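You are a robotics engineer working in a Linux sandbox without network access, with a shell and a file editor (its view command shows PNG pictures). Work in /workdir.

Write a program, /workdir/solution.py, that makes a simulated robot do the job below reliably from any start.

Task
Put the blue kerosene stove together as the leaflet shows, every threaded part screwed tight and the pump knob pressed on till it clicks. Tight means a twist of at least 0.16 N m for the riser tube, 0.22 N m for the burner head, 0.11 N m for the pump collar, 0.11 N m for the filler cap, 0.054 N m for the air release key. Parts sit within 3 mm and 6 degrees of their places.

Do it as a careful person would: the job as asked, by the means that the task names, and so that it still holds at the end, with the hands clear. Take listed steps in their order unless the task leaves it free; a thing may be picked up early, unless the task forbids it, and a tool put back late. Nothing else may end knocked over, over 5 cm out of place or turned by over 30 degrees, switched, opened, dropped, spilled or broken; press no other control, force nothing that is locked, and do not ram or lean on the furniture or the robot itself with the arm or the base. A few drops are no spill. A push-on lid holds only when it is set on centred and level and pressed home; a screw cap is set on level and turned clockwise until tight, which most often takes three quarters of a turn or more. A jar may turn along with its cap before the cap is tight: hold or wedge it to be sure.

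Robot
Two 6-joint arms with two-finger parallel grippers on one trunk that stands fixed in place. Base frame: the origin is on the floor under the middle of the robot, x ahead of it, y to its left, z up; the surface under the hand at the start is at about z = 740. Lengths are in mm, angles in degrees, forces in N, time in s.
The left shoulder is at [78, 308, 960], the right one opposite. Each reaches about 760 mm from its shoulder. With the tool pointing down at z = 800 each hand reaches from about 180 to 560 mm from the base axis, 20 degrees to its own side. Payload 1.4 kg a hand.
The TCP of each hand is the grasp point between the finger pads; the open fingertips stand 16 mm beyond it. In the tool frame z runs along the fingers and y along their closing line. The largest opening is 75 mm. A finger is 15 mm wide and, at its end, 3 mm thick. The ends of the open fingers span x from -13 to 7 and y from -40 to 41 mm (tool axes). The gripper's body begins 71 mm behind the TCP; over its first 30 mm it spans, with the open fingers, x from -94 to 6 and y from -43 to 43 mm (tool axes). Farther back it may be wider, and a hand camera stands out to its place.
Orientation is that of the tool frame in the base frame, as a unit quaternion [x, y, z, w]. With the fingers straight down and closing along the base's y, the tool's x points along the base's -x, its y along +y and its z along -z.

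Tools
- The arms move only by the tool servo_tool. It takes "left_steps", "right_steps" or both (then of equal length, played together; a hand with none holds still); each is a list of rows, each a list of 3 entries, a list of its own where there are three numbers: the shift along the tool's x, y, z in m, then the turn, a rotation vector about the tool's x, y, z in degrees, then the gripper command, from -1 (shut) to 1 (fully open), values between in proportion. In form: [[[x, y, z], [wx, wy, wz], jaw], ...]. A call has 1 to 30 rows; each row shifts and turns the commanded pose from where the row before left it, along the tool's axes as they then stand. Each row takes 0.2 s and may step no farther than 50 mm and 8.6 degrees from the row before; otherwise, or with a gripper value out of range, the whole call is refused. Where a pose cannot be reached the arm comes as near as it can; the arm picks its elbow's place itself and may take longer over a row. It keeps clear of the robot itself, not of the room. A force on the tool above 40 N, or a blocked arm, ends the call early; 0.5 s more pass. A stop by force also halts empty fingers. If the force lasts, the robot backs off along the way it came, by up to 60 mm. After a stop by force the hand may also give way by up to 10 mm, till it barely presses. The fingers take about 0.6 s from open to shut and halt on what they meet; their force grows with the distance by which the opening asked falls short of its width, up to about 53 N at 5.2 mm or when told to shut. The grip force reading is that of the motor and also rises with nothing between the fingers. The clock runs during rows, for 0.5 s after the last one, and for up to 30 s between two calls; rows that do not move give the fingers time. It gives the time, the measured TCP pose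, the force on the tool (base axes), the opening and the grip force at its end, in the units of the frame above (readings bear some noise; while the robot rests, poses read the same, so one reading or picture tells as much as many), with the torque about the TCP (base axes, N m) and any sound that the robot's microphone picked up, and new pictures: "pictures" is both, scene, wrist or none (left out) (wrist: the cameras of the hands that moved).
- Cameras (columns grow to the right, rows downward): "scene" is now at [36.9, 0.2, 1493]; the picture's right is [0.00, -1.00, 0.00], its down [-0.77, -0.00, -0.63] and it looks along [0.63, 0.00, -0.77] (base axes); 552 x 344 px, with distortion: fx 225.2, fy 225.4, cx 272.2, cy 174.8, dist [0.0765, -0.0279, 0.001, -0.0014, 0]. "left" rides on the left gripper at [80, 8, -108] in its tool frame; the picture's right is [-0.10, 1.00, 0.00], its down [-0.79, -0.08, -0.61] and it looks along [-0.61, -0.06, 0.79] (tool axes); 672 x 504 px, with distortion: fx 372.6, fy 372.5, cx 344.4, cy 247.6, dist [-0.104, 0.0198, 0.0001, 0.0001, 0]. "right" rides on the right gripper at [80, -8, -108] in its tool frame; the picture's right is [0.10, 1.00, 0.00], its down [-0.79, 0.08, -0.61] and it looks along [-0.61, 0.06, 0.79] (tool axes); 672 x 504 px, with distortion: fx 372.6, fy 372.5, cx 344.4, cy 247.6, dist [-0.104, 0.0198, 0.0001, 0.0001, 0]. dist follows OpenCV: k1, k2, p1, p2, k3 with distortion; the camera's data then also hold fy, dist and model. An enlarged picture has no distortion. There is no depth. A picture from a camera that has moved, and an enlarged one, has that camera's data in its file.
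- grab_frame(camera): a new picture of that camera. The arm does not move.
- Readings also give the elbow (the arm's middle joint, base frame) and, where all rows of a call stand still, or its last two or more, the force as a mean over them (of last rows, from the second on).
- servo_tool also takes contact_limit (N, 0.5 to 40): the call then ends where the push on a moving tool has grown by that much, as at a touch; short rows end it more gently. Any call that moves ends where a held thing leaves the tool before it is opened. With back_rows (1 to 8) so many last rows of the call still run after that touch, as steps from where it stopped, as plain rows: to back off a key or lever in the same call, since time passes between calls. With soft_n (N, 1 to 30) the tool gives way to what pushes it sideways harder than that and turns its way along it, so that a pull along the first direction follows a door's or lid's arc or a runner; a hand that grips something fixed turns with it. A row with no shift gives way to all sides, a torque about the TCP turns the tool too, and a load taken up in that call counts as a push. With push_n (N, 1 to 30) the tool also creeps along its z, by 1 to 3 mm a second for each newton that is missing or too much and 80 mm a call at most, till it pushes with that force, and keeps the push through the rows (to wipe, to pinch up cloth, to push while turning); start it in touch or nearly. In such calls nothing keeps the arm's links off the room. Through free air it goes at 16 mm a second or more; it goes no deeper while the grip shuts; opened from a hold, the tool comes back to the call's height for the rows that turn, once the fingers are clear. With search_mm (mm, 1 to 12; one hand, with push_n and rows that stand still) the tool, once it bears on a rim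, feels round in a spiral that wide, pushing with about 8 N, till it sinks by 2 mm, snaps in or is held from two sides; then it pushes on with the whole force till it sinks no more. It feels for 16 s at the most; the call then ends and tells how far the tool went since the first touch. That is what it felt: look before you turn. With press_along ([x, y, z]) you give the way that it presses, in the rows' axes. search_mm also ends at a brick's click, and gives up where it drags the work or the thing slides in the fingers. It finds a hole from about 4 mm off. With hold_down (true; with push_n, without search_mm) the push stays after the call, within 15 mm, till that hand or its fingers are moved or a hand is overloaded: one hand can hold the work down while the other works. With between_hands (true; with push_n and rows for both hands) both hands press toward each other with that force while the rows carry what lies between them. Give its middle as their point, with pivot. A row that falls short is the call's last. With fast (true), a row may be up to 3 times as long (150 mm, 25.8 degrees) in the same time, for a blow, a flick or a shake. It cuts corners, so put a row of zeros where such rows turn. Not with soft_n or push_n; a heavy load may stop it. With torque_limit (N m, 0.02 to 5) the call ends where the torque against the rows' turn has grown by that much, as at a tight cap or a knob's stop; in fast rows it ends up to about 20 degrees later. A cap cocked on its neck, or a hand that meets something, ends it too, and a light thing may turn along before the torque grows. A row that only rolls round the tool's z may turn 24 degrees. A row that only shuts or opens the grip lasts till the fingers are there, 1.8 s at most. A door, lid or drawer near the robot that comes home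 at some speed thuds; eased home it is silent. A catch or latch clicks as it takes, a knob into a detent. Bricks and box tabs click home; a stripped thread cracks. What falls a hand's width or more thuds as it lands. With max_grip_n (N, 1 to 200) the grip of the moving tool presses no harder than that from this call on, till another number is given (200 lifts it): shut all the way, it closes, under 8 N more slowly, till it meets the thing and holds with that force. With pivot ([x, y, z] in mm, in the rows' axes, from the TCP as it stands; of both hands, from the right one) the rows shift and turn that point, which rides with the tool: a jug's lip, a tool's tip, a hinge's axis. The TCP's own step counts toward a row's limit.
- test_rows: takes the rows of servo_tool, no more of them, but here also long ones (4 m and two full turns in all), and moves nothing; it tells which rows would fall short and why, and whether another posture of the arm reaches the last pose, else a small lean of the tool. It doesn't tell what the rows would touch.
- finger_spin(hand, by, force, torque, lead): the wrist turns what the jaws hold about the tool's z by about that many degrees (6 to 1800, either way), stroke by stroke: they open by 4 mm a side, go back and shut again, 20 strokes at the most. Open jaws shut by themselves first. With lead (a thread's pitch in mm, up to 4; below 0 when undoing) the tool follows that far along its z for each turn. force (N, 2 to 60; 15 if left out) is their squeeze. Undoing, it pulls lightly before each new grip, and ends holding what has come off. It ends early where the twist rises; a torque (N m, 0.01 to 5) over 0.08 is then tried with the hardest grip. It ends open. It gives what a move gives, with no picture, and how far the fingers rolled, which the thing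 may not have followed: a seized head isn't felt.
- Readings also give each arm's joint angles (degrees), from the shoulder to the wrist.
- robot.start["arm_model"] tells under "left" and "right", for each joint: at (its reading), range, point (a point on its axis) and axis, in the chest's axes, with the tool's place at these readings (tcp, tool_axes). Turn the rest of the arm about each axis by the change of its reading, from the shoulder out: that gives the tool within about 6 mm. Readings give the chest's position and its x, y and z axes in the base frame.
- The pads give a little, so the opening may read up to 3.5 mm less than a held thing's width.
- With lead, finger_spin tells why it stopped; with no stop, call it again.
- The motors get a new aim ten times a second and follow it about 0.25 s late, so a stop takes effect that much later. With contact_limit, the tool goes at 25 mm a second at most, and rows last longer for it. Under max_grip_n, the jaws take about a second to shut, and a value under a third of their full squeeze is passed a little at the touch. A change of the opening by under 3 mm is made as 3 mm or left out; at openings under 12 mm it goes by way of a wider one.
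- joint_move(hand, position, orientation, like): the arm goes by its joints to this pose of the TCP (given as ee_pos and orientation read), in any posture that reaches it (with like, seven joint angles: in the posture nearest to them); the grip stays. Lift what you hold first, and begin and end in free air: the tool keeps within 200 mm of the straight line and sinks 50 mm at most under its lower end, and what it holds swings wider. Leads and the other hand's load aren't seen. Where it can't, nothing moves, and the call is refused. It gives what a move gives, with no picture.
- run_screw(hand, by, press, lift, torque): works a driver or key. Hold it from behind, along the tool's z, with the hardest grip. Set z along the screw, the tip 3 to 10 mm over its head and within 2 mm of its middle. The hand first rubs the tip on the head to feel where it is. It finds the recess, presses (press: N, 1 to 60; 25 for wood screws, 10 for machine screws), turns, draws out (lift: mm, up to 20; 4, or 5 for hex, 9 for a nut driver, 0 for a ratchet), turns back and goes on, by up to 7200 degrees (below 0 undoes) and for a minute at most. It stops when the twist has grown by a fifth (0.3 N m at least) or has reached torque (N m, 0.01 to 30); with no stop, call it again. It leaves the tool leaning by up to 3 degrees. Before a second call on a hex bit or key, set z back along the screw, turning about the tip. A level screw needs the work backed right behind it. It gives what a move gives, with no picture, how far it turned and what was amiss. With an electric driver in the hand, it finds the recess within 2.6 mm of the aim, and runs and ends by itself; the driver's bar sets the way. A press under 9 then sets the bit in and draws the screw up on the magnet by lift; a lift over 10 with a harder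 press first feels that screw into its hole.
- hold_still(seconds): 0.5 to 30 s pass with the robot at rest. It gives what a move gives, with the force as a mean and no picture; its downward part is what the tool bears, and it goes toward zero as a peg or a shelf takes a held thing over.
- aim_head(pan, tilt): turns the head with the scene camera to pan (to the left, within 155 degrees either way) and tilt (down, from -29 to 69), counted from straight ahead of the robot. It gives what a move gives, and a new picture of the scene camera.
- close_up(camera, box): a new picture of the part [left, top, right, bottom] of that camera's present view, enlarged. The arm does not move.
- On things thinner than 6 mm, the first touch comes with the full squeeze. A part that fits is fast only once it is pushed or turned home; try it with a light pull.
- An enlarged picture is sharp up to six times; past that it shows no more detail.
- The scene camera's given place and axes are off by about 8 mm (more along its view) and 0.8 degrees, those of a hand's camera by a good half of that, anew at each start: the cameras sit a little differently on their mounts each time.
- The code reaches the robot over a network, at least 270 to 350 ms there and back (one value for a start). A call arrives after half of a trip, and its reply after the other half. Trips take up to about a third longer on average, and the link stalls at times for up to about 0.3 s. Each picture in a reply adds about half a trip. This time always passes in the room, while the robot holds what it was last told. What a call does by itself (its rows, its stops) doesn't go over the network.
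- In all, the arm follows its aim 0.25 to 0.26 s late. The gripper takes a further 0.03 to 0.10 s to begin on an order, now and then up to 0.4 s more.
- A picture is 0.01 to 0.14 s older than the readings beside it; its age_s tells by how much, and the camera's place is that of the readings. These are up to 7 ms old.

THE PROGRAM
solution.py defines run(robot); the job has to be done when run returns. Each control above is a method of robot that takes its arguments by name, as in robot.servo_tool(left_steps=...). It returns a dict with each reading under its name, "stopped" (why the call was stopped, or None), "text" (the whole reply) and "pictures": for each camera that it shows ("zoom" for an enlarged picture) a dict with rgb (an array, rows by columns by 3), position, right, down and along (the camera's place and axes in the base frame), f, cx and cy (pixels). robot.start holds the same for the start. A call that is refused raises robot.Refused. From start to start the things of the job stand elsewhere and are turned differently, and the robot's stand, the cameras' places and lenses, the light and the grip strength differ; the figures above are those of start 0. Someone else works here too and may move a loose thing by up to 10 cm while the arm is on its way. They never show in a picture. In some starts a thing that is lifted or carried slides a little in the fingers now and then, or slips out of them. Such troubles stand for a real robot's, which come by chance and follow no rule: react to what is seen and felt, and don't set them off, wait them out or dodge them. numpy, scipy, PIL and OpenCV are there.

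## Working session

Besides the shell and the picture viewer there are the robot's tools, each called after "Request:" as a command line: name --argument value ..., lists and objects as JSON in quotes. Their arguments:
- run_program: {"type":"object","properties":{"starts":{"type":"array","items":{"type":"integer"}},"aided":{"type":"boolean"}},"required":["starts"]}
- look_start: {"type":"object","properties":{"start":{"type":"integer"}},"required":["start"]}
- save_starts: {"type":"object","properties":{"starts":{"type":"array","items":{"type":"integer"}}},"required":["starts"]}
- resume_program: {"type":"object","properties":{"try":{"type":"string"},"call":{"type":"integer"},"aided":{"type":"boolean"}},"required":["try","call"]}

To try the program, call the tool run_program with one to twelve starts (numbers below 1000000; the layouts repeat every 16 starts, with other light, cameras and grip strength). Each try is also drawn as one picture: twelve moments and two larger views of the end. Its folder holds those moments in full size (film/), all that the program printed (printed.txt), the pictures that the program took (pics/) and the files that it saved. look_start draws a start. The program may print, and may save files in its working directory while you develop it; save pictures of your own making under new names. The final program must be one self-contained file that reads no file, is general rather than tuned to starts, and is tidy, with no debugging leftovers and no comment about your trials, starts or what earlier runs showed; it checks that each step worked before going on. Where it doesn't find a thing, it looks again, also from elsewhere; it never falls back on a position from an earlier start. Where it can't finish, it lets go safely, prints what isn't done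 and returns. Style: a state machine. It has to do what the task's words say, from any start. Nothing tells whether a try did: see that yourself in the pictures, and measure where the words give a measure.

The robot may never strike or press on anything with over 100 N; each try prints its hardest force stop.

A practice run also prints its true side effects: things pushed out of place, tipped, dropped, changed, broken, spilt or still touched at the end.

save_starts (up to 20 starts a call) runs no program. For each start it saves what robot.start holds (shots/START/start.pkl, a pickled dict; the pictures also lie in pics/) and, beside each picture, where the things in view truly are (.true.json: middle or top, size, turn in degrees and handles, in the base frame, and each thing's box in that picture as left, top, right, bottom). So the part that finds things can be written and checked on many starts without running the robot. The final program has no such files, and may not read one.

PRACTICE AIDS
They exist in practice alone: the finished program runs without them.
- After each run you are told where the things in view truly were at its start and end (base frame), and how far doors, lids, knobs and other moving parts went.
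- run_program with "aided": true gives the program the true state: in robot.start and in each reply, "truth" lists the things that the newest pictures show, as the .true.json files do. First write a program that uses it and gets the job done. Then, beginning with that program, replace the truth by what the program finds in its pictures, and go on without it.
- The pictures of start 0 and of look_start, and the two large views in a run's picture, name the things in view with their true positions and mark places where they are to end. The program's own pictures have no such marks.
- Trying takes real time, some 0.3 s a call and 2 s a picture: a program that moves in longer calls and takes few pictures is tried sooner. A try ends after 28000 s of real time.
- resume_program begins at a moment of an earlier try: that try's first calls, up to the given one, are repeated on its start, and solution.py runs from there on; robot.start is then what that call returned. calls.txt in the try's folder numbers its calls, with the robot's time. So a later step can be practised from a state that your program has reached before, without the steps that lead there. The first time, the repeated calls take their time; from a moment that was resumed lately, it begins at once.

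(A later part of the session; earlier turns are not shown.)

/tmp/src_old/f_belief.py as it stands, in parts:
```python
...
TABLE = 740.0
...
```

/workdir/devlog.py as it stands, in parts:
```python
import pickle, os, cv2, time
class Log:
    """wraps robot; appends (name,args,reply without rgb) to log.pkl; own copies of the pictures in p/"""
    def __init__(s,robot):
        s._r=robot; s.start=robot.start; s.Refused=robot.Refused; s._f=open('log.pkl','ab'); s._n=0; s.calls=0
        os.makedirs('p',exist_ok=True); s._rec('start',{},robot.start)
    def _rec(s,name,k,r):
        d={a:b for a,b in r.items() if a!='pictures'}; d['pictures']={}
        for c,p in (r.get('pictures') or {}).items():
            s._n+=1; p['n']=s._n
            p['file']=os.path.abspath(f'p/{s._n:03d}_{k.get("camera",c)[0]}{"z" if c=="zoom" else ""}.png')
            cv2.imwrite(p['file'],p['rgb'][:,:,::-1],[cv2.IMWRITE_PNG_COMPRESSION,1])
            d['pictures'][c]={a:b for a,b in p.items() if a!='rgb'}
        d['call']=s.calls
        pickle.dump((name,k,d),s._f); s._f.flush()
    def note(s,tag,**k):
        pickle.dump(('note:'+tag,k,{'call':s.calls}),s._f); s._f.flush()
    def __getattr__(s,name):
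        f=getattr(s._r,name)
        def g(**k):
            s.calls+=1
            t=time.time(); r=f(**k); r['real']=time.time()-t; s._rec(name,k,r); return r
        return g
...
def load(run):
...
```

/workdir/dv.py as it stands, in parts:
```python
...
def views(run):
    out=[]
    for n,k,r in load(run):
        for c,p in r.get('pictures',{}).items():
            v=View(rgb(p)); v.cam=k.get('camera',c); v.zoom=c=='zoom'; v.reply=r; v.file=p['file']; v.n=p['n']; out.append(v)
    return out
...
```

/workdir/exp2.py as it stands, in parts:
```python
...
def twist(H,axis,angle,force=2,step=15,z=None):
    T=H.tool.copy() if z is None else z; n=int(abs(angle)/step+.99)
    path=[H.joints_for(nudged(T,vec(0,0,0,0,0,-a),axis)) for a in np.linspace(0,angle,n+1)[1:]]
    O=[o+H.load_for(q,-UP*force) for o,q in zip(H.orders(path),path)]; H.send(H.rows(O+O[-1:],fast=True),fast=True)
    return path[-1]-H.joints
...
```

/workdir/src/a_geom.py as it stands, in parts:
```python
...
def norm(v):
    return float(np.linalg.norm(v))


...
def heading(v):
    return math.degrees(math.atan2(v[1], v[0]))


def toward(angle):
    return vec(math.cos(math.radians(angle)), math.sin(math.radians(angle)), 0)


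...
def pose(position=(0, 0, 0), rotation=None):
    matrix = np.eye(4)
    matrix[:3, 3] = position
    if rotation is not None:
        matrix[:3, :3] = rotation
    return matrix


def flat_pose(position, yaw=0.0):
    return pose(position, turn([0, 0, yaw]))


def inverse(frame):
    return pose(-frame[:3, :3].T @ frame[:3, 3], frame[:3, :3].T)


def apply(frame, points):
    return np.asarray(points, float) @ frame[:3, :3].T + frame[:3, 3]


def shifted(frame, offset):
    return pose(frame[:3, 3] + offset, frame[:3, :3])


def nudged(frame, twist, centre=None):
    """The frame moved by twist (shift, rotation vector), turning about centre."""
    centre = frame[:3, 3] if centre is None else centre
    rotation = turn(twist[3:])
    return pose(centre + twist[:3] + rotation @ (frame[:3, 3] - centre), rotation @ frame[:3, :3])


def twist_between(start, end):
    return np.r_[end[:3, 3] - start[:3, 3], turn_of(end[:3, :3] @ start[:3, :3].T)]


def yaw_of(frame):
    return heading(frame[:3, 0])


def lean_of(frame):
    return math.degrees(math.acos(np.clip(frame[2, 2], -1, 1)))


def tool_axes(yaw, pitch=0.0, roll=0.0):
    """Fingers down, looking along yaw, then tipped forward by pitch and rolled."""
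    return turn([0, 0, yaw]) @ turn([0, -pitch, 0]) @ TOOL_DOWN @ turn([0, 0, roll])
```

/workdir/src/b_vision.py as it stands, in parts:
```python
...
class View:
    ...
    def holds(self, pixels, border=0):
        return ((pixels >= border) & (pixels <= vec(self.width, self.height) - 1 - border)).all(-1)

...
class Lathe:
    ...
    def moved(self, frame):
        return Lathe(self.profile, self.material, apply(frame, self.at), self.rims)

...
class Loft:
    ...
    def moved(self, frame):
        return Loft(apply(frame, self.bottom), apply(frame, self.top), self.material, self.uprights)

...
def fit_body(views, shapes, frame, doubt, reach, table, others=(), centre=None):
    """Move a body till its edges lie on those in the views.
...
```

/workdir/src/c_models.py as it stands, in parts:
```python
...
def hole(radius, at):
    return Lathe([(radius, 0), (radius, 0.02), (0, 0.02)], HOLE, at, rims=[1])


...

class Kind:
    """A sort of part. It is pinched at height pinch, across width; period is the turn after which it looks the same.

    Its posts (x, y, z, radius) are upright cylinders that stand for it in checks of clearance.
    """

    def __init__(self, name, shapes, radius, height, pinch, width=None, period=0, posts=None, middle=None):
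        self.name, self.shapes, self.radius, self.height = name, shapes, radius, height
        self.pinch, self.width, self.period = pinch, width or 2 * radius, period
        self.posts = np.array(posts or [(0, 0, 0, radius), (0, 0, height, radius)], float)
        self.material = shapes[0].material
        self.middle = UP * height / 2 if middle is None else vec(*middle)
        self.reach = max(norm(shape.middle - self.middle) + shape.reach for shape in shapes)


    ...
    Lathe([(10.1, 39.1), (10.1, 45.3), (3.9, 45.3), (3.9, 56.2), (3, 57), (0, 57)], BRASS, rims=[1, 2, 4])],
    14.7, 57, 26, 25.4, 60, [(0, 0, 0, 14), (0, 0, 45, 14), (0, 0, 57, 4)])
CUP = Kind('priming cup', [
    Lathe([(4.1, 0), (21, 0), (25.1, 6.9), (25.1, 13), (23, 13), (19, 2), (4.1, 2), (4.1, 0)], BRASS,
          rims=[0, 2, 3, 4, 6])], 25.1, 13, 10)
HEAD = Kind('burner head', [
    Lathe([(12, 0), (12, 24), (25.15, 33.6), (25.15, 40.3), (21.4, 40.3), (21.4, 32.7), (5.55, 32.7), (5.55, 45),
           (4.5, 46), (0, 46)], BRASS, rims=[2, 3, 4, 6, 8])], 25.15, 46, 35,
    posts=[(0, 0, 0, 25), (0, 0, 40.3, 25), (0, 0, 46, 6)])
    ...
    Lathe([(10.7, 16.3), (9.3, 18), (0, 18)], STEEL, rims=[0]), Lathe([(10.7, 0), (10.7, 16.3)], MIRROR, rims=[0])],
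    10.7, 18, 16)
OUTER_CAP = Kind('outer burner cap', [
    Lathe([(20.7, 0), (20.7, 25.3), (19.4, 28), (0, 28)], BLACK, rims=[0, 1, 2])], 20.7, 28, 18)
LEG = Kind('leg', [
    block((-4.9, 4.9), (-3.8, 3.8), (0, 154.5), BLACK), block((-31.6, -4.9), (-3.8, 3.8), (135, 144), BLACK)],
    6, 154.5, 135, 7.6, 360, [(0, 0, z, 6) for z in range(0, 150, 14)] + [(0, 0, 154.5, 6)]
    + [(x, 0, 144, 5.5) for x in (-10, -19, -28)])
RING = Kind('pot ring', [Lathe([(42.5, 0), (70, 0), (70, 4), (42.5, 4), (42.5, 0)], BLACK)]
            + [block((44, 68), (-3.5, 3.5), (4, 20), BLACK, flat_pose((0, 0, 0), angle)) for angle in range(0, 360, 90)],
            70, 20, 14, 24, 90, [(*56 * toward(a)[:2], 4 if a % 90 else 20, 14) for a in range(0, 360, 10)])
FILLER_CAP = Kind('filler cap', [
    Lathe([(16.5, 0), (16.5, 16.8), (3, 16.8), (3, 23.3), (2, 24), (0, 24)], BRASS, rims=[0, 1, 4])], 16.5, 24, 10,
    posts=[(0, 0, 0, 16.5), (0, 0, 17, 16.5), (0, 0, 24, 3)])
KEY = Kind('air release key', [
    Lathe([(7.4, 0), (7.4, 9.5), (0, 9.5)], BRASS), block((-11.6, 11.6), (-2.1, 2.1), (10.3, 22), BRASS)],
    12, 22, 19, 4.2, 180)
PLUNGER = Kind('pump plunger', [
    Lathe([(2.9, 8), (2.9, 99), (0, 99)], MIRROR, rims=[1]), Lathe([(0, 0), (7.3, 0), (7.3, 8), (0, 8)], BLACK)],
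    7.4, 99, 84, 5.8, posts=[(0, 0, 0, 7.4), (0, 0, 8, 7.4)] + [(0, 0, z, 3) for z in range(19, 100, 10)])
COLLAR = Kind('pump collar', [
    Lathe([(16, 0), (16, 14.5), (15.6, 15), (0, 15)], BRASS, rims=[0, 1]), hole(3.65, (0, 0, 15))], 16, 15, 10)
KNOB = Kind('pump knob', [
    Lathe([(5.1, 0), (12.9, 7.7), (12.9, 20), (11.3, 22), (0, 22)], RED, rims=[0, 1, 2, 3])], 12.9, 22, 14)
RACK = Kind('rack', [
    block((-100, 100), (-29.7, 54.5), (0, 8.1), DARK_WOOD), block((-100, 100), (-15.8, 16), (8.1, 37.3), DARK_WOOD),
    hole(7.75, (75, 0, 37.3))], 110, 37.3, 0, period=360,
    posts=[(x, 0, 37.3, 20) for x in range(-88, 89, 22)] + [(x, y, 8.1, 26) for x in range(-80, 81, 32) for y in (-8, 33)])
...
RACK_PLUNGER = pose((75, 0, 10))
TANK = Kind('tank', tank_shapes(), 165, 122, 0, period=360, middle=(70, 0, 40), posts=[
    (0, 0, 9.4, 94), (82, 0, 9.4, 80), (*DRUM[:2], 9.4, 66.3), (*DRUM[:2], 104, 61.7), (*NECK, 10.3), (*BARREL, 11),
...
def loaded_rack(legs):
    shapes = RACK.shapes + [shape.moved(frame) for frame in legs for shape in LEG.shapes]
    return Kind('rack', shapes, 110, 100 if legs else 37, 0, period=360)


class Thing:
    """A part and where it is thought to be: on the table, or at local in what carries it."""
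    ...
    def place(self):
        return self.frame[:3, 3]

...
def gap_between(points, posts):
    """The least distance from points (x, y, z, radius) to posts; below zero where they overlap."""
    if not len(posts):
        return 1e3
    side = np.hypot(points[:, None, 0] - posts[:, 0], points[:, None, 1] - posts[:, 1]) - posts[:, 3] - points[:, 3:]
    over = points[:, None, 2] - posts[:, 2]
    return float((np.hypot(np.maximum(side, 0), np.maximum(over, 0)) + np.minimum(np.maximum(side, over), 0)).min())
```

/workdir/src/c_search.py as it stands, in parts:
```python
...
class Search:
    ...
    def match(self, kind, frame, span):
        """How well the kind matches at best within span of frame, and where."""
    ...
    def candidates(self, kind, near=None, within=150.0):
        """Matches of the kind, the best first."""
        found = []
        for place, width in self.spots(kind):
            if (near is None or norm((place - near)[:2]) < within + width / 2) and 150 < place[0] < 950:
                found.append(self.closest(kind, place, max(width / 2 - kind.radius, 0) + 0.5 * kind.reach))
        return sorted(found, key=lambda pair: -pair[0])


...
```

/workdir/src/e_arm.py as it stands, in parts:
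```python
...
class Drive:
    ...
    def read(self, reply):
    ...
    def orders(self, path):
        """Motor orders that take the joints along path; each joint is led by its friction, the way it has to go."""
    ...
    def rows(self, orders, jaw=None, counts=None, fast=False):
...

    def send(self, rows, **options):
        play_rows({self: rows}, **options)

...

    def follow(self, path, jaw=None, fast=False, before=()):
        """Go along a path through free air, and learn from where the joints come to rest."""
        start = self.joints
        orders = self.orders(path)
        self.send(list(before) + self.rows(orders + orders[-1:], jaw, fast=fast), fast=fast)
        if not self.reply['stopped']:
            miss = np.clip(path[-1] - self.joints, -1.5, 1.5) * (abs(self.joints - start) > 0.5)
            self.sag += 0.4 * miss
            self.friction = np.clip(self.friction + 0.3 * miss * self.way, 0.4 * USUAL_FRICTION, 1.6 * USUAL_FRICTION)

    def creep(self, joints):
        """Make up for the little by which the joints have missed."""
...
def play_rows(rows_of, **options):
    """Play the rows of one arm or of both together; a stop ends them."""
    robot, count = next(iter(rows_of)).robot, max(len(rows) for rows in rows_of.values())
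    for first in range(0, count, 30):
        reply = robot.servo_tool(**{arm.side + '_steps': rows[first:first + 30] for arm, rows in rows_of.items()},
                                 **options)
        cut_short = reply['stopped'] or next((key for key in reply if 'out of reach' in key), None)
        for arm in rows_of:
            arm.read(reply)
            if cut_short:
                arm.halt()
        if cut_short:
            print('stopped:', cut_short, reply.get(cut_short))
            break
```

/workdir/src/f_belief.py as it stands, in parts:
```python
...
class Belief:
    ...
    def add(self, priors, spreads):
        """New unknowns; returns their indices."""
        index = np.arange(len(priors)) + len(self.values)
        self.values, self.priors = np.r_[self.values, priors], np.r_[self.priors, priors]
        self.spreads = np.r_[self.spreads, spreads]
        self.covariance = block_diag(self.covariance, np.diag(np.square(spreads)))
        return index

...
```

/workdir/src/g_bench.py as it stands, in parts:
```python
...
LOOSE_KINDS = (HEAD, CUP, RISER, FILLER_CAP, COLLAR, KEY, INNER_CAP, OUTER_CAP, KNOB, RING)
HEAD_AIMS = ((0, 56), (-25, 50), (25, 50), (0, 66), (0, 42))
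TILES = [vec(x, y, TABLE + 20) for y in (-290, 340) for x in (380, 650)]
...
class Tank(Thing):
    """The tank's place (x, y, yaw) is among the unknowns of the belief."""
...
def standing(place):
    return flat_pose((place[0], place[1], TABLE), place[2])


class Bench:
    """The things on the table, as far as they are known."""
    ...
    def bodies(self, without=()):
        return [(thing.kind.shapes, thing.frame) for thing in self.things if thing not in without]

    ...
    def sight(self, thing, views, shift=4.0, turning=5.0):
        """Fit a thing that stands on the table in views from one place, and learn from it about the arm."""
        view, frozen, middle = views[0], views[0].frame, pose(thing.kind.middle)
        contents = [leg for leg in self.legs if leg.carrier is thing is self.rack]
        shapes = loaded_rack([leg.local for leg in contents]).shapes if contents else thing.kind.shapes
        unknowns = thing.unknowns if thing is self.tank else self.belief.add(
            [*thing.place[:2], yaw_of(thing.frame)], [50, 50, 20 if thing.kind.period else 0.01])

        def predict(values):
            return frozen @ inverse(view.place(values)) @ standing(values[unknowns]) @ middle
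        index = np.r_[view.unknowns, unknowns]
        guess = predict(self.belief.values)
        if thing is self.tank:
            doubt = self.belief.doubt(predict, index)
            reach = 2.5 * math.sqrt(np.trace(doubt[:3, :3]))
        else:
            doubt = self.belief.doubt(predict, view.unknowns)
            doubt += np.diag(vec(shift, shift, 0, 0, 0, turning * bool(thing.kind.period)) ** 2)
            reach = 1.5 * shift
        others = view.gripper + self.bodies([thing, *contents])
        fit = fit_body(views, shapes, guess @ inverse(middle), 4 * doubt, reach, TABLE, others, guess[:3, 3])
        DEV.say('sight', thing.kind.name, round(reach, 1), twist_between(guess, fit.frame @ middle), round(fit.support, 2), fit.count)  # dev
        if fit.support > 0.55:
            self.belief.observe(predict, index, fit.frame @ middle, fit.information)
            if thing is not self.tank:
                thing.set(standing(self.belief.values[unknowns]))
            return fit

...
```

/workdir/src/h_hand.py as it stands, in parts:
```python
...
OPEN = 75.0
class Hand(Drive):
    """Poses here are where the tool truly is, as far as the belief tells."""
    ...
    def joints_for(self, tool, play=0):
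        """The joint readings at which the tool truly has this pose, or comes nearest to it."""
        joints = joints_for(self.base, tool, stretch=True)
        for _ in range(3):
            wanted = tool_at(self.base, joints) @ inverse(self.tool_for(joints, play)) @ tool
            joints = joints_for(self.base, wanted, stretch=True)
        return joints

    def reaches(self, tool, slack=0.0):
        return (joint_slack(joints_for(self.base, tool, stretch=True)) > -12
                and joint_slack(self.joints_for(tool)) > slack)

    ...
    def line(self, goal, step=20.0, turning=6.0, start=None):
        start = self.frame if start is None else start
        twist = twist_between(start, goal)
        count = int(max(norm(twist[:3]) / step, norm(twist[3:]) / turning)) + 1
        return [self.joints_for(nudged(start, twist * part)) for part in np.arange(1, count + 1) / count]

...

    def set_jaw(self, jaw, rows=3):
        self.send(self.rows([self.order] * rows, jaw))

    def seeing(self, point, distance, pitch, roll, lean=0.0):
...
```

```bash
cd /workdir; cat dv.py mont.py; python3 - <<'E'
import json,glob
t=json.load(open(glob.glob('shots/0/pics/*scene.true.json')[0]))
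print([k for k in t]); 
for x in t['things'][:3]: print(x)
print([x['name'] for x in t['things']])
E
ls v | tail -40; ls runs | tail -20
```

```text
import sys; sys.path.insert(0,'/workdir/src'); sys.path.insert(0,'/workdir')
from b_vision import *
from devlog import load, rgb, rundir
from mont import mont
np.set_printoptions(precision=2,suppress=True,linewidth=170)
def views(run):
    out=[]
    for n,k,r in load(run):
        for c,p in r.get('pictures',{}).items():
            v=View(rgb(p)); v.cam=k.get('camera',c); v.zoom=c=='zoom'; v.reply=r; v.file=p['file']; v.n=p['n']; out.append(v)
    return out
def draw(v,Es,s=1.0,frames=None,crop=None):
    im=cv2.resize(v.rgb[:,:,::-1],None,fx=s,fy=s,interpolation=cv2.INTER_CUBIC)
    for i,E in enumerate(Es):
        if not len(E.pixels): continue
        px=E.pixels if frames is None else v.project(apply(frames[i],E.local))
        sh=np.zeros(len(px)) if frames is None else E.shift(frames[i])
        t,w=E.targets(sh,1.5)
        for p,ww,o in zip(px,w,E.outline):
            cv2.circle(im,tuple(int(x) for x in((p+0.5)*s-0.5)*16),16 if s<2 else 20,((0,255,0) if o else (255,255,0)) if ww>0.3 else (255,0,255),-1,cv2.LINE_AA,4)
    if crop is not None:
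        P=np.concatenate([E.pixels for E in Es]); a=np.maximum(P.min(0)-crop,0)*s; b=(P.max(0)+crop)*s
        im=im[int(a[1]):int(b[1]),int(a[0]):int(b[0])]
    return im
def plot(x,y,title='',c=None,size=(300,220),line=False):
    W,H=size; im=np.full((H,W,3),255,np.uint8); x=np.asarray(x,float); Y=np.asarray(y,float).reshape(len(x),-1)
    x0,x1,y0,y1=x.min(),x.max(),Y.min(),Y.max(); x1+=1e-9;y1+=1e-9
    f=lambda a,b:(int(40+(a-x0)/(x1-x0)*(W-50)),int(H-20-(b-y0)/(y1-y0)*(H-40)))
    if y0<0<y1: cv2.line(im,f(x0,0),f(x1,0),(200,200,200))
    cols=[(200,0,0),(0,0,220),(0,150,0),(0,0,0),(180,0,180),(0,160,200)]
    for j in range(Y.shape[1]):
        for i in range(len(x)):
            col=cols[j] if c is None else cols[int(c[i]>0)]
            cv2.circle(im,f(x[i],Y[i,j]),2,col,-1)
            if line and i: cv2.line(im,f(x[i-1],Y[i-1,j]),f(x[i],Y[i,j]),col)
    for t,p in((title,(45,12)),(f'{y1:.2f}',(0,24)),(f'{y0:.2f}',(0,H-20)),(f'{x0:.1f}',(35,H-4)),(f'{x1:.1f}',(W-40,H-4))): cv2.putText(im,t,p,0,.38,(0,0,0))
    return im
import sys, cv2, numpy as np
def mont(files,out,cols=2,scale=1.0,label=True):
    ims=[cv2.imread(f) if isinstance(f,str) else f for f in files]
    ims=[cv2.resize(i,None,fx=scale,fy=scale,interpolation=cv2.INTER_CUBIC if scale>1 else cv2.INTER_AREA) if scale!=1 else i.copy() for i in ims]
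    h=max(i.shape[0] for i in ims); w=max(i.shape[1] for i in ims)
    rows=(len(ims)+cols-1)//cols
    M=np.zeros((rows*h,cols*w,3),np.uint8)
    for k,i in enumerate(ims):
        if label and isinstance(files[k],str): cv2.putText(i,files[k].split('/')[-1][:-4],(2,12),0,0.4,(0,255,255),1)
        M[k//cols*h:k//cols*h+i.shape[0],k%cols*w:k%cols*w+i.shape[1]]=i
    cv2.imwrite(out,M)
if __name__=='__main__':
    mont(sys.argv[4:],sys.argv[1],int(sys.argv[2]),float(sys.argv[3]))
['time_s', 'things']
{'name': 'stove tank', 'centre': [518.0, 37.0, 801.0], 'size': [325.0, 188.0, 122.0], 'yaw': -97.0, 'tilt': 0, 'foot_top_z': [740.0, 862.0], 'box': [223, 175, 309, 221]}
{'name': 'priming cup', 'centre': [452.0, -246.0, 746.0], 'size': [50.0, 48.0, 13.0], 'yaw': -87.0, 'tilt': 0, 'foot_top_z': [740.0, 753.0], 'box': [335, 208, 349, 222]}
{'name': 'inner burner cap', 'centre': [618.0, -169.0, 749.0], 'size': [22.0, 22.0, 18.0], 'yaw': -102.0, 'tilt': 0, 'foot_top_z': [740.0, 758.0], 'box': [312, 176, 318, 183]}
['stove tank', 'priming cup', 'inner burner cap', 'outer burner cap', 'stove leg', 'stove leg', 'stove leg', 'pot ring', 'pump plunger', 'riser tube', 'burner head', 'pump collar', 'pump knob', 'filler cap', 'air release key', 'stove leg rack']
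a.png
b.png
013_start0
013_start16
013_start32
013_start48
014_start0
014_start16
014_start32
014_start48
015_start101
015_start102
015_start103
015_start104
015_start105
015_start106
015_start107
015_start108
015_start109
015_start110
015_start111
015_start113
```

```bash
cd /workdir; ls runs | head -20; ls runs/002*/pics runs/003*/pics | head -50
```

```text
002_start0
003_start0
004_start0
005_start0
006_start0
007_start0
008_start0
009_start0
010_start0
011_start0
012_start0
013_start0
013_start16
013_start32
013_start48
014_start0
014_start16
014_start32
014_start48
015_start101
runs/002_start0/pics:
000_left.json
000_left.png
000_right.json
000_right.png
000_scene.json
000_scene.png
001_zoom.json
001_zoom.png
002_zoom.json
002_zoom.png
003_zoom.json
003_zoom.png
004_zoom.json
004_zoom.png
005_zoom.json
005_zoom.png
006_zoom.json
006_zoom.png
007_zoom.json
007_zoom.png
008_zoom.json
008_zoom.png

runs/003_start0/pics:
000_left.json
000_left.png
000_right.json
000_right.png
000_scene.json
000_scene.png
```

View /workdir/runs/002_start0/pics/001_zoom.png

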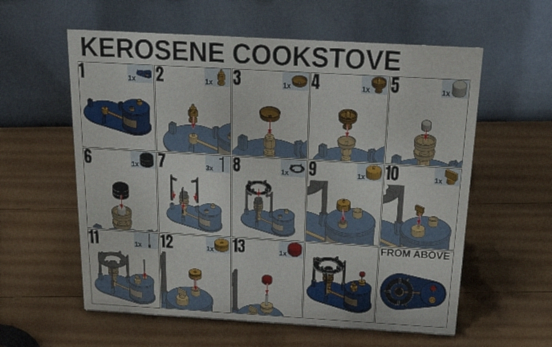

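```bash
cd /workdir; cat > devtap.py <<'E'
"development taps; every use in src ends with '# dev'"
import os, numpy as np
np.set_printoptions(precision=1,suppress=True,linewidth=200)
def fmt(a):
    if isinstance(a,np.ndarray): return '['+' '.join(fmt(x) for x in a)+']'
    if isinstance(a,(float,np.floating)): return (f'{a:.2f}' if abs(a)<1 else f'{a:.1f}').replace('0.','.',1 if abs(a)<1 else 0)
    if isinstance(a,(list,tuple)): return '('+' '.join(fmt(x) for x in a)+')'
    return str(a)
class Dev:
    robot=None; f=None; start=0
    def begin(s,robot):
        from devlog import Log
        s.robot=Log(robot); s.f=open('dev.txt','w'); s.start=int(os.getcwd().split('start')[-1].split('_')[0]); return s.robot
    def say(s,*a):
        if s.f: s.f.write(f"{s.robot.last.get('time_s',0):.0f}s c{s.robot.calls} p{s.robot._n} "+' '.join(fmt(x) for x in a)+'\n'); s.f.flush()
        else: print(*(fmt(x) for x in a))
    def view(s,v,bench,hand=None):
        if s.robot: s.robot.note('view',frame=v.frame,tool=hand and v.tool,width=hand and hand.width,side=hand and hand.side,things=[(t.kind.name,t.frame) for t in bench.things])
    def truth(s,name):
        "true (x, y, foot z, top z, yaw, tilt) in the true tank's frame"
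        T={}
        for t in s.robot.last.get('truth',()): T.setdefault(t['name'],[]).append(t)
        s.tank=T.get('stove tank',[getattr(s,'tank',None)])[0]
        L=T.get({'leg':'stove leg','tank':'stove tank'}.get(name,name))
        if not L or not s.tank: return '-'
        a=np.radians(s.tank['yaw']); R=np.array([[np.cos(a),np.sin(a)],[-np.sin(a),np.cos(a)]])
        if name=='tank': return 'T',np.array(s.tank['centre'][:2])-68.3*R[0],s.tank['yaw'],s.tank['tilt']
        return [('T',R@(np.array(t['centre'][:2])-s.tank['centre'][:2])+[68.3,0],t['foot_top_z'][0]-740,t['foot_top_z'][1]-740,(t['yaw']-s.tank['yaw']+180)%360-180,t['tilt']) for t in L]
DEV=Dev()
E
python3 - <<'E'
import re
p='/workdir/devlog.py'; s=open(p).read()
s=s.replace("s._n=0; s.calls=0\n","s._n=0; s.calls=0; s.last=dict(robot.start)\n")
s=s.replace("r['real']=time.time()-t; s._rec(name,k,r); return r","r['real']=time.time()-t; s._rec(name,k,r); s.last.update({a:b for a,b in r.items() if a in('time_s','truth')}); return r")
open(p,'w').write(s)

p='/workdir/src/e_arm.py'; s=open(p).read()
s=s.replace("            print('stopped:', cut_short, reply.get(cut_short))\n","            DEV.say('STOPPED', cut_short, reply.get(cut_short))  # dev\n")
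s=s.replace("        cut_short = reply","        DEV.say('SOUND', reply['sound']) if reply.get('sound') else None  # dev\n        cut_short = reply")
open(p,'w').write(s)

p='/workdir/src/c_search.py'; s=open(p).read()
s=s.replace("""            if (near is None or norm((place - near)[:2]) < within + width / 2) and 150 < place[0] < 950:""","""            if (near is None or norm((place - near)[:2]) < within + width / 2) and 150 < place[0] < 950:""")
open(p,'w').write(s)

p='/workdir/src/c_models.py'; s=open(p).read()
s=s.replace('''    """A sort of part. It is pinched at height pinch, across width; period is the turn after which it looks the same.

    Its posts (x, y, z, radius) are upright cylinders that stand for it in checks of clearance.
    """

    def __init__(self, name, shapes, radius, height, pinch, width=None, period=0, posts=None, middle=None):
        self.name, self.shapes, self.radius, self.height = name, shapes, radius, height
        self.pinch, self.width, self.period = pinch, width or 2 * radius, period
''','''    """A sort of part; period is the turn after which it looks the same.

    Its holds (frame, width) are places where the fingers can close on it, along the frame's y.
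    Its posts (x, y, z, radius) are upright cylinders that stand for it in checks of clearance.
    """

    def __init__(self, name, shapes, radius, height, holds=(), period=0, posts=None, middle=None):
        self.name, self.shapes, self.radius, self.height = name, shapes, radius, height
        self.holds, self.period = holds, period
''')
s=s.replace('''class Kind:''','''def holds(point, width, yaws=range(0, 360, 15)):
    return [(flat_pose(point, yaw), width) for yaw in yaws]


class Kind:''')
s=s.replace("14.7, 57, 26, 25.4, 60, [","14.7, 57, holds(26 * UP, 25.4, range(30, 390, 60)), 60, [")
s=s.replace("25.1, 13, 10)","25.1, 13, holds(10.5 * UP, 50.2))")
s=s.replace("25.15, 46, 35,","25.15, 46, holds(35 * UP, 50.3),")
s=s.replace("10.7, 18, 16)","10.7, 18, holds(14 * UP, 21.4))")
s=s.replace("20.7, 28, 18)","20.7, 28, holds(19 * UP, 41.4))")
s=s.replace("    6, 154.5, 135, 7.6, 360, [(0, 0, z, 6) for z in range(0, 150, 14)] + [(0, 0, 154.5, 6)]\n    + [(x, 0, 144, 5.5) for x in (-10, -19, -28)])",
"    6, 154.5, holds(135 * UP, 7.6, (0, 180)) + holds((-13.35, 0, 139.5), 36.5, (90, 270)), 360,\n    [(0, 0, z, 6) for z in range(0, 150, 14)] + [(0, 0, 154.5, 6)] + [(x, 0, 144, 5.5) for x in (-10, -19, -28)])")
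s=s.replace("            70, 20, 14, 24, 90, [","            70, 20, [hold for a in range(0, 360, 90) for hold in holds(56 * toward(a) + 14 * UP, 24, (a - 90, a + 90))],\n            90, [")
s=s.replace("BRASS, rims=[0, 1, 4])], 16.5, 24, 10,\n    posts","BRASS, rims=[0, 1, 4])],\n    16.5, 24, holds(10.5 * UP, 33), posts")
s=s.replace("12, 22, 19, 4.2, 180)","12, 22, holds(19 * UP, 4.2, (0, 180)), 180)")
s=s.replace("7.4, 99, 84, 5.8, posts","7.4, 99, holds(84 * UP, 5.8),\n    posts")
s=s.replace("hole(3.65, (0, 0, 15))], 16, 15, 10)","hole(3.65, (0, 0, 15))],\n    16, 15, holds(10.5 * UP, 32))")
s=s.replace("rims=[0, 1, 2, 3])], 12.9, 22, 14)","rims=[0, 1, 2, 3])],\n    12.9, 22, holds(14 * UP, 25.8))")
s=s.replace("110, 37.3, 0, period","110, 37.3, period").replace("165, 122, 0, period","165, 122, period").replace("100 if legs else 37, 0, period","100 if legs else 37, period")
open(p,'w').write(s)
E
grep -n "def holds" src/*.py; grep -rn "sound" runs/01[2-4]*/printed.txt | head -3; python3 - <<'E'
import sys; sys.path.insert(0,'/workdir')
import pickle,collections
ks=collections.Counter()
for d in ('007_start0','012_start0','014_start16'):
  with open(f'/workdir/runs/{d}/log.pkl','rb') as f:
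    while True:
        try: n,k,r=pickle.load(f)
        except EOFError: break
        ks.update(r.keys())
print(dict(ks))
E
```

```text
src/b_vision.py:72:    def holds(self, pixels, border=0):
src/c_models.py:54:def holds(point, width, yaws=range(0, 360, 15)):
{'stopped': 233, 'text': 233, 'time_s': 162, 'left_ee_pos': 162, 'left_orientation': 162, 'left_wrist_force': 162, 'left_wrist_torque': 162, 'left_grip_width': 162, 'left_grip_force': 162, 'left_joint angles': 162, 'left_elbow': 162, 'right_ee_pos': 162, 'right_orientation': 162, 'right_wrist_force': 162, 'right_wrist_torque': 162, 'right_grip_width': 162, 'right_grip_force': 162, 'right_joint angles': 162, 'right_elbow': 162, 'chest position': 162, 'chest axes': 162, 'head pan, tilt': 162, 'truth': 233, 'arm_model': 3, 'pictures': 233, 'call': 283, "left joints allow a turn about the tool's z of": 70, 'left_mean force': 29, 'right_mean force': 29, 'taken': 37, "right joints allow a turn about the tool's z of": 100, 'right hand out of reach, approached as far as the arm can': 1, '3.63 times; it has an f, cx and cy of its own': 1, '3.78 times; it has an f, cx and cy of its own': 6, '3.79 times; it has an f, cx and cy of its own': 5, '3.80 times; it has an f, cx and cy of its own': 1, '3.76 times; it has an f, cx and cy of its own': 2, '3.81 times; it has an f, cx and cy of its own': 3, '3.77 times; it has an f, cx and cy of its own': 3, '3.82 times; it has an f, cx and cy of its own': 3, '2.81 times; it has an f, cx and cy of its own': 1, '2.82 times; it has an f, cx and cy of its own': 2, '1.48 times; it has an f, cx and cy of its own': 3, 'left hand out of reach, approached as far as the arm can': 9, '1.47 times; it has an f, cx and cy of its own': 1, 'stops so far': 9, 'stopped in row 3 (right hand)': 2, 'stopped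 in row 9 (right hand)': 1, 'real': 65, '2.13 times; it has an f, cx and cy of its own': 3}
```

```bash
cd /workdir; python3 - <<'E'
p='/workdir/src/e_arm.py'; s=open(p).read()
s=s.replace("        DEV.say('SOUND', reply['sound']) if reply.get('sound') else None  # dev\n","")
s=s.replace("            DEV.say('STOPPED', cut_short, reply.get(cut_short))  # dev\n","")
s=s.replace('''        if cut_short:
            break
''','''        if cut_short:
            return False
    return True
''')
s=s.replace("""    def send(self, rows, **options):
        play_rows({self: rows}, **options)""","""    def send(self, rows, **options):
        return play_rows({self: rows}, **options)""")
s=s.replace("""        self.send(list(before) + self.rows(orders + orders[-1:], jaw, fast=fast), fast=fast)
        if not self.reply['stopped']:
""","""        if self.send(self.rows(orders + orders[-1:], jaw, fast=fast), fast=fast):
""").replace("def follow(self, path, jaw=None, fast=False, before=()):","def follow(self, path, jaw=None, fast=False):")
s=s.replace('"""Play the rows of one arm or of both together; a stop ends them."""','"""Play the rows of one arm or of both together; False if a stop has ended them."""')
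open(p,'w').write(s)

p='/workdir/devlog.py'; s=open(p).read()
s=s.replace("if a in('time_s','truth')}); return r","""if a in('time_s','truth')})
            odd={a:b for a,b in r.items() if not KNOWN.match(a) and b is not None}
            if odd and s.say: s.say('REPLY',name,odd)
            return r""")
s=s.replace("class Log:","import re\nKNOWN=re.compile(r'(text|time_s|(left|right)(_ee_pos|_orientation|_wrist_|_grip_|_joint angles|_elbow|_mean force| joints allow)|chest |head pan|truth|arm_model|pictures|real|taken|stops so far|[0-9.]+ times;)')\nclass Log:\n    say=None")
s=s.replace('''    say=None
    """wraps''','''    say=None
    """wraps''')
open(p,'w').write(s)
p='/workdir/devtap.py'; s=open(p).read()
s=s.replace("s.robot=Log(robot);","s.robot=Log(robot); s.robot.say=s.say;")
open(p,'w').write(s)

p='/workdir/src/g_bench.py'; s=open(p).read()
s=s.replace('''        contents = [leg for leg in self.legs if leg.carrier is thing is self.rack]
        shapes = loaded_rack([leg.local for leg in contents]).shapes if contents else thing.kind.shapes
''','''        upright = (LEG,) if thing is self.rack else FIRM_KINDS
        contents = [part for part in self.things if part.carrier is thing and part.kind in upright]
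        shapes = thing.kind.shapes + [shape.moved(part.local) for part in contents for shape in part.kind.shapes]
''')
s=s.replace("HEAD_AIMS =","FIRM_KINDS = (RISER, CUP, HEAD, FILLER_CAP, COLLAR)\nHEAD_AIMS =")
s=s.replace("reach = 2.5 * math.sqrt(np.trace(doubt[:3, :3]))","reach = max(2.5 * math.sqrt(np.trace(doubt[:3, :3])), 5)")
open(p,'w').write(s)

p='/workdir/src/h_hand.py'; s=open(p).read()
s=s.replace('''    def set_jaw(self, jaw, rows=3):
        self.send(self.rows([self.order] * rows, jaw))
''','''    def exact_joints(self, goal):
        """Joints for a pose near by, allowing for the play that the move there takes up."""
        change = self.joints_for(goal, self.play) - self.joints
        return self.joints_for(goal, np.clip(self.play + change / 0.15, -1, 1))

    def miss(self, goal, point):
        """How far a point that rides with the tool is from where the goal would have it."""
        return apply(goal, point) - apply(self.frame, point)

    def place_at(self, goal, point, tolerance, step=8.0):
        """Go straight to a pose near by, and correct till a point of the tool is within tolerance sideways."""
        self.follow(self.line(goal, step)[:-1] + [self.exact_joints(goal)])
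        misses = [self.miss(goal, point)]  # dev
        for _ in range(4):
            miss = self.miss(goal, point)
            if norm(miss * (1, 1, 0.5)) < tolerance:
                break
            self.creep(self.exact_joints(goal))
            misses.append(self.miss(goal, point))  # dev
        DEV.say('place_at', misses)  # dev

    def shut(self, **options):
        self.send(self.rows([self.order] * 2, 0), **options)

    def let_go(self, jaw):
        """Open, with the motors' push taken off first."""
        self.send(self.rows([self.joints + self.sag]) + self.rows([self.order] * 2, min(jaw, OPEN)))
''')
s+='''
    def inspect(self, views, centre):
        """Measure how the held part lies in the fingers."""
        part, view = self.held, views[0]
        axes = block_diag(view.tool[:3, :3], view.tool[:3, :3])
        doubt = axes @ np.diag(vec(2, 0.7, 2, 0.8, 2, 1.5) ** 2) @ axes.T
        others = view.gripper + self.bench.bodies([part])
        fit = fit_body(views, part.kind.shapes, view.tool @ part.local, doubt, 6, TABLE, others, apply(view.tool, centre))
        DEV.say('in hand', twist_between(part.local, inverse(view.tool) @ fit.frame), round(fit.support, 2), fit.count)  # dev
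        if fit.support > 0.5:
            part.local = inverse(view.tool) @ fit.frame
        return fit.support > 0.5
'''
open(p,'w').write(s)
E
cat > src/i_plans.py <<'E'
from h_hand import *


# ---------------------------------------------------------------------------
# Choosing grasps, free spots and the tank's way
# ---------------------------------------------------------------------------

PINCH = vec(-1, 0, 8)
PITCHES = (0, 10, 20, 28, 35, 42, 48)
HOVER = 14.0


class Grasp:
    """A way to hold a thing: local is the tool's pose in the thing's frame."""

    def __init__(self, hand, thing, hold, width, pitch):
        self.hand, self.thing, self.width, self.pitch = hand, thing, width, pitch
        self.local = hold @ pose(rotation=tool_axes(0, pitch)) @ pose(-PINCH)
        self.jaw = min(width + 26, OPEN)
        self.back = max(50.0, thing.kind.height - hold[2, 3] + 32)

    @property
    def tool(self):
        return self.thing.frame @ self.local

    def before(self, distance):
        return self.tool @ pose(-distance * UP)

    @property
    def lifted(self):
        return shifted(self.tool, 42 * UP) if self.thing.carrier else self.before(self.back)


def grasps(hand, thing, pitches=PITCHES):
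    """The ways in which the hand can take the thing from where it stands, the most natural first."""
    posts, found = hand.bench.posts([thing]), []
    for hold, width in thing.kind.holds:
        for pitch in pitches:
            grasp = Grasp(hand, thing, hold, width, pitch)
            stops = (grasp.tool, grasp.before(grasp.back / 2), grasp.before(grasp.back), grasp.lifted)
            if all(hand.reaches(tool, 1) for tool in stops):
                gap = min(hand.gap(tool, hand.outline(grasp.jaw), posts) for tool in stops)
                if gap > 3:
                    roll = hand.joints_for(grasp.tool)[5]
                    found.append((abs(pitch) + 0.15 * abs(roll) + 3 * max(14 - gap, 0), grasp))
    return [grasp for _, grasp in sorted(found, key=lambda pair: pair[0])]


class Seat:
    """A part's place in the tank's frame. It meets its mate entry above there; torque makes it tight."""

    def __init__(self, kind, local, entry, torque=0.0):
        self.kind, self.local, self.entry, self.torque = kind, local, entry, torque
        self.yaws = (0,) if kind is LEG else range(0, 360, 15)


def placings(hand, frame, yaws, grip, width, heights, without):
    """Poses of a held part at frame, turned by one of yaws, that the hand can bring it to from heights above."""
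    posts, outline, found = hand.bench.posts(without), hand.outline(width + 10), []
    for yaw in yaws:
        goal = frame @ flat_pose((0, 0, 0), yaw)
        tools = [shifted(goal, height * UP) @ inverse(grip) for height in heights]
        if all(hand.reaches(tool, 1) for tool in tools):
            gap = hand.gap(tools[0], outline, posts)
            if gap > -1:
                found.append((goal, hand.joints_for(tools[0])[5], gap))
    return found


def stroke_range(options):
    """Of the placings of a threaded part, the longest run of neighbouring rolls."""
    runs = []
    for option in sorted((option for option in options if option[2] > 4), key=lambda option: option[1]):
        if not runs or option[1] - runs[-1][-1][1] > 24:
            runs.append([])
        runs[-1].append(option)
    return max(runs, key=len, default=[])


def seatings(hand, part, seat, grip, width):
    """Poses in which the hand can bring a part to its seat, the best first."""
    frame = hand.bench.tank.frame @ seat.local
    heights = (0 if seat.torque else 4, seat.entry + HOVER)
    options = placings(hand, frame, seat.yaws, grip, width, heights, [part])
    if seat.torque:
        run = stroke_range(options)
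        return [goal for goal, _, _ in run] if len(run) > max(part.kind.period, 75) / 15 else []
    return [goal for goal, _, _ in sorted(options, key=lambda option: 0.1 * abs(option[1]) - min(option[2], 12))]


def grasp_for_seat(hands, part, seat):
    """A grasp in which a hand can take the part straight to its seat, or None."""
    for hand in sorted(hands, key=lambda hand: norm(part.place - hand.base)):
        useless = set()
        for grasp in grasps(hand, part, (0,) if seat.torque else PITCHES):
            sort = (grasp.pitch, round(yaw_of(grasp.local)) if part.kind is LEG else 0)
            if sort not in useless and seatings(hand, part, seat, inverse(grasp.local), grasp.width):
                return grasp
            useless.add(sort)


def free_spots(bench, part, taker, keep_off):
    """Places on the table where the taker could pick the part up from straight above, the best first."""
    posts = np.vstack([bench.posts([part]), keep_off])
    found = []
    for x in range(250, 520, 25):
        for y in range(-550, 600, 25):
            spot = vec(x, y, TABLE)
            if 250 < norm((spot - taker.base)[:2]) < 440 and x - part.kind.radius > 225:
                gap = gap_between(np.r_[spot, part.kind.radius][None], posts)
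                if gap > 30:
                    found.append((0.1 * norm(spot - part.place) - min(gap, 75), spot))
    return [spot for _, spot in sorted(found, key=lambda pair: pair[0])]


def relay_plan(hands, part, taker, keep_off=np.zeros((0, 4))):
    """A grasp and a pose on the table that bring the part within the taker's easy reach, or None."""
    spots = free_spots(taker.bench, part, taker, keep_off)
    for hand in sorted(hands, key=lambda hand: norm(part.place - hand.base)):
        for grasp in grasps(hand, part)[:3]:
            for spot in [spot for spot in spots if 240 < norm((spot - hand.base)[:2]) < 560][:12]:
                options = placings(hand, pose(spot), range(0, 360, 30), inverse(grasp.local), grasp.width + 10,
                                   (0, 40), [part])
                options = [option for option in options if option[2] > 8]
                if options:
                    return grasp, min(options, key=lambda option: abs(option[1]))[0]


WORK_PLACES = [(330, 55, -95), (310, 75, -90), (350, 35, -100), (375, 15, -105), (345, 45, -115), (395, 0, -125)]
BASE_POSTS = TANK.posts[:4]


class Haul:
    """A way for the tank from where it stands to a work place, bowed to the side by bow."""

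    def __init__(self, start, place, bow):
        self.start, self.bow = start @ pose(TANK.middle), bow
        self.twist = twist_between(self.start, standing(place) @ pose(TANK.middle))
        self.length = norm(self.twist[:3]) + abs(bow) + 2 * abs(self.twist[5])
        self.frames = [self.at(part) for part in np.linspace(0, 1, 9)]
        self.swept = np.vstack([np.c_[apply(frame, BASE_POSTS[:, :3]), BASE_POSTS[:, 3]] for frame in self.frames])
        self.grips = {}

    def at(self, part):
        aside = vec(0, self.bow * math.sin(math.pi * part), 0)
        return shifted(nudged(self.start, self.twist * part), aside) @ pose(-TANK.middle)

    def gap_to(self, thing):
        return gap_between(np.c_[self.swept[:, :2], np.full(len(self.swept), TABLE), self.swept[:, 3]], thing.posts)

    def choose_grip(self, hand, holds, posts):
        """The most upright grip that the hand can keep all the way."""
        outline = hand.outline(45)
        for pitch in range(15, 60, 10):
            for hold in holds:
                local = hold @ pose(rotation=tool_axes(0, pitch)) @ pose(-PINCH)
                tools = [frame @ local for frame in self.frames] + [self.frames[0] @ local @ pose(-45 * UP)]
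                if all(hand.reaches(tool, 2) and hand.gap(tool, outline, posts) > 10 for tool in tools):
                    self.grips[hand] = local
                    return True
        return False


def haul_plan(bench, left, right):
    """The way that disturbs the least, with the loose parts that stand in it, or None."""
    rack = [thing for thing in bench.things if bench.rack in (thing, thing.carrier)]
    posts = np.vstack([thing.posts for thing in rack])
    options = []
    for rank, place in enumerate(WORK_PLACES):
        for bow in (0, -35, -70, -105):
            haul = Haul(bench.tank.frame, place, bow)
            room = haul.gap_to(bench.rack)
            in_way = [part for part in bench.loose if haul.gap_to(part) < 25]
            if room > 12:
                options.append((30 * len(in_way) + 6 * rank - 0.1 * bow + 3 * max(35 - room, 0), haul, in_way))
    socket = [SOCKETS[2] @ flat_pose(-12 * UP, yaw) for yaw in (180, 90)]
    natural = heading(apply(bench.tank.frame, BARREL) - right.base) - yaw_of(bench.tank.frame)
    barrel = [flat_pose(BARREL - 7 * UP, natural + yaw) for yaw in (0, -15, 15)]
    for _, haul, in_way in sorted(options, key=lambda option: option[0]):
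        if haul.choose_grip(left, socket, posts) and haul.choose_grip(right, barrel, posts):
            return haul, in_way
E
cat > /tmp/tp.py <<'E'
import sys; sys.path[:0]=['/workdir','/workdir/src']
from i_plans import *
import pickle,json,glob,time
KINDS={k.name:k for k in list(globals().values()) if isinstance(k,Kind)}
class R: pass
def world(n):
    r=R(); r.start=pickle.load(open(f'/workdir/shots/{n}/start.pkl','rb'))
    tr={}
    for f in glob.glob(f'/workdir/shots/{n}/pics/*.true.json'):
        for t in json.load(open(f))['things']: tr[t['name']]=t
    b=Bench(r); L=Hand(r,'left',b); Rr=Hand(r,'right',b)
    t=tr['stove tank']; b.tank=Tank(b.belief,standing([*(vec(*t['centre'])-68.3*toward(t['yaw']))[:2],t['yaw']]))
    t=tr['stove leg rack']; b.rack=Thing(RACK,flat_pose(vec(*t['centre'][:2],740)-12.4*toward(t['yaw']+90),t['yaw']))
    b.legs=[Thing(LEG,l,b.rack) for l in RACK_LEGS]; b.parts[PLUNGER]=Thing(PLUNGER,RACK_PLUNGER,b.rack)
    for k in LOOSE_KINDS:
        if k.name in tr: t=tr[k.name]; b.parts[k]=Thing(k,flat_pose((*t['centre'][:2],740),t['yaw']))
    return b,L,Rr
if __name__=='__main__':
  for n in range(16):
    b,L,Rr=world(n); t=time.time(); p=haul_plan(b,L,Rr)
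    if not p: print(n,'NONE',b.tank.place,b.rack.place); continue
    h,way=p; e=h.at(1)
    print(n,len(b.parts),b.tank.place[:2],e[:2,3],round(yaw_of(e)),h.bow,round(h.gap_to(b.rack)),[p.kind.name[-6:] for p in way],[(round(yaw_of(g@pose(rotation=TOOL_DOWN))),round(180-lean_of(g))) for g in h.grips.values()],round(time.time()-t,1))
E
python3 /tmp/tp.py
```

```text
0 11 [526.3 104.8] [310.  75.] -90 0 39 [] [(120, 15), (124, 25)] 0.4
1 11 [625.3 114.5] [330.  55.] -95 -35 50 ['ng cup', 'r tube', 'collar', 'er cap'] [(120, 25), (103, 55)] 0.2
2 10 [581.9 125.9] [310.  75.] -90 0 43 ['ng cup', 'r tube'] [(120, 15), (109, 45)] 0.2
3 10 [542.4 105.3] [330.  55.] -95 0 42 ['r tube'] [(120, 15), (117, 25)] 0.2
4 11 [519.1  57.9] [330.  55.] -95 0 38 [] [(120, 15), (118, 15)] 0.2
5 11 [549.7  66.5] [330.  55.] -95 0 33 ['r tube'] [(120, 15), (121, 25)] 0.3
6 11 [576.3 156.8] [330.  55.] -95 -70 33 ['ng cup', 'r tube', 'collar', 'er cap'] [(120, 15), (126, 35)] 0.2
7 11 [651.8 107.3] [350.  35.] -100 -35 43 ['r head', 'r tube'] [(30, 25), (110, 55)] 0.2
8 11 [547. 106.] [330.  55.] -95 0 65 ['r tube'] [(120, 15), (110, 35)] 0.2
9 11 [515.2 102.3] [330.  55.] -95 0 49 ['ng cup', 'r tube'] [(120, 15), (117, 25)] 0.2
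10 11 [641.4 103.2] [330.  55.] -95 0 75 ['r tube'] [(30, 25), (108, 45)] 0.2
11 11 [644.6 121.2] [330.  55.] -95 0 55 ['ng cup', 'r tube'] [(120, 25), (116, 45)] 0.2
12 11 [612.6 122.2] [330.  55.] -95 0 64 ['ng cup', 'er cap'] [(120, 15), (117, 45)] 0.2
13 11 [582. 103.] [310.  75.] -90 0 46 ['r tube', 'er cap'] [(120, 15), (119, 35)] 0.2
14 11 [610.2 115.3] [330.  55.] -95 -35 35 ['r tube', 'er cap', 'er cap'] [(120, 15), (114, 45)] 0.2
15 11 [601.  13.] [330.  55.] -95 -35 46 ['r tube'] [(30, 25), (100, 35)] 0.2
```

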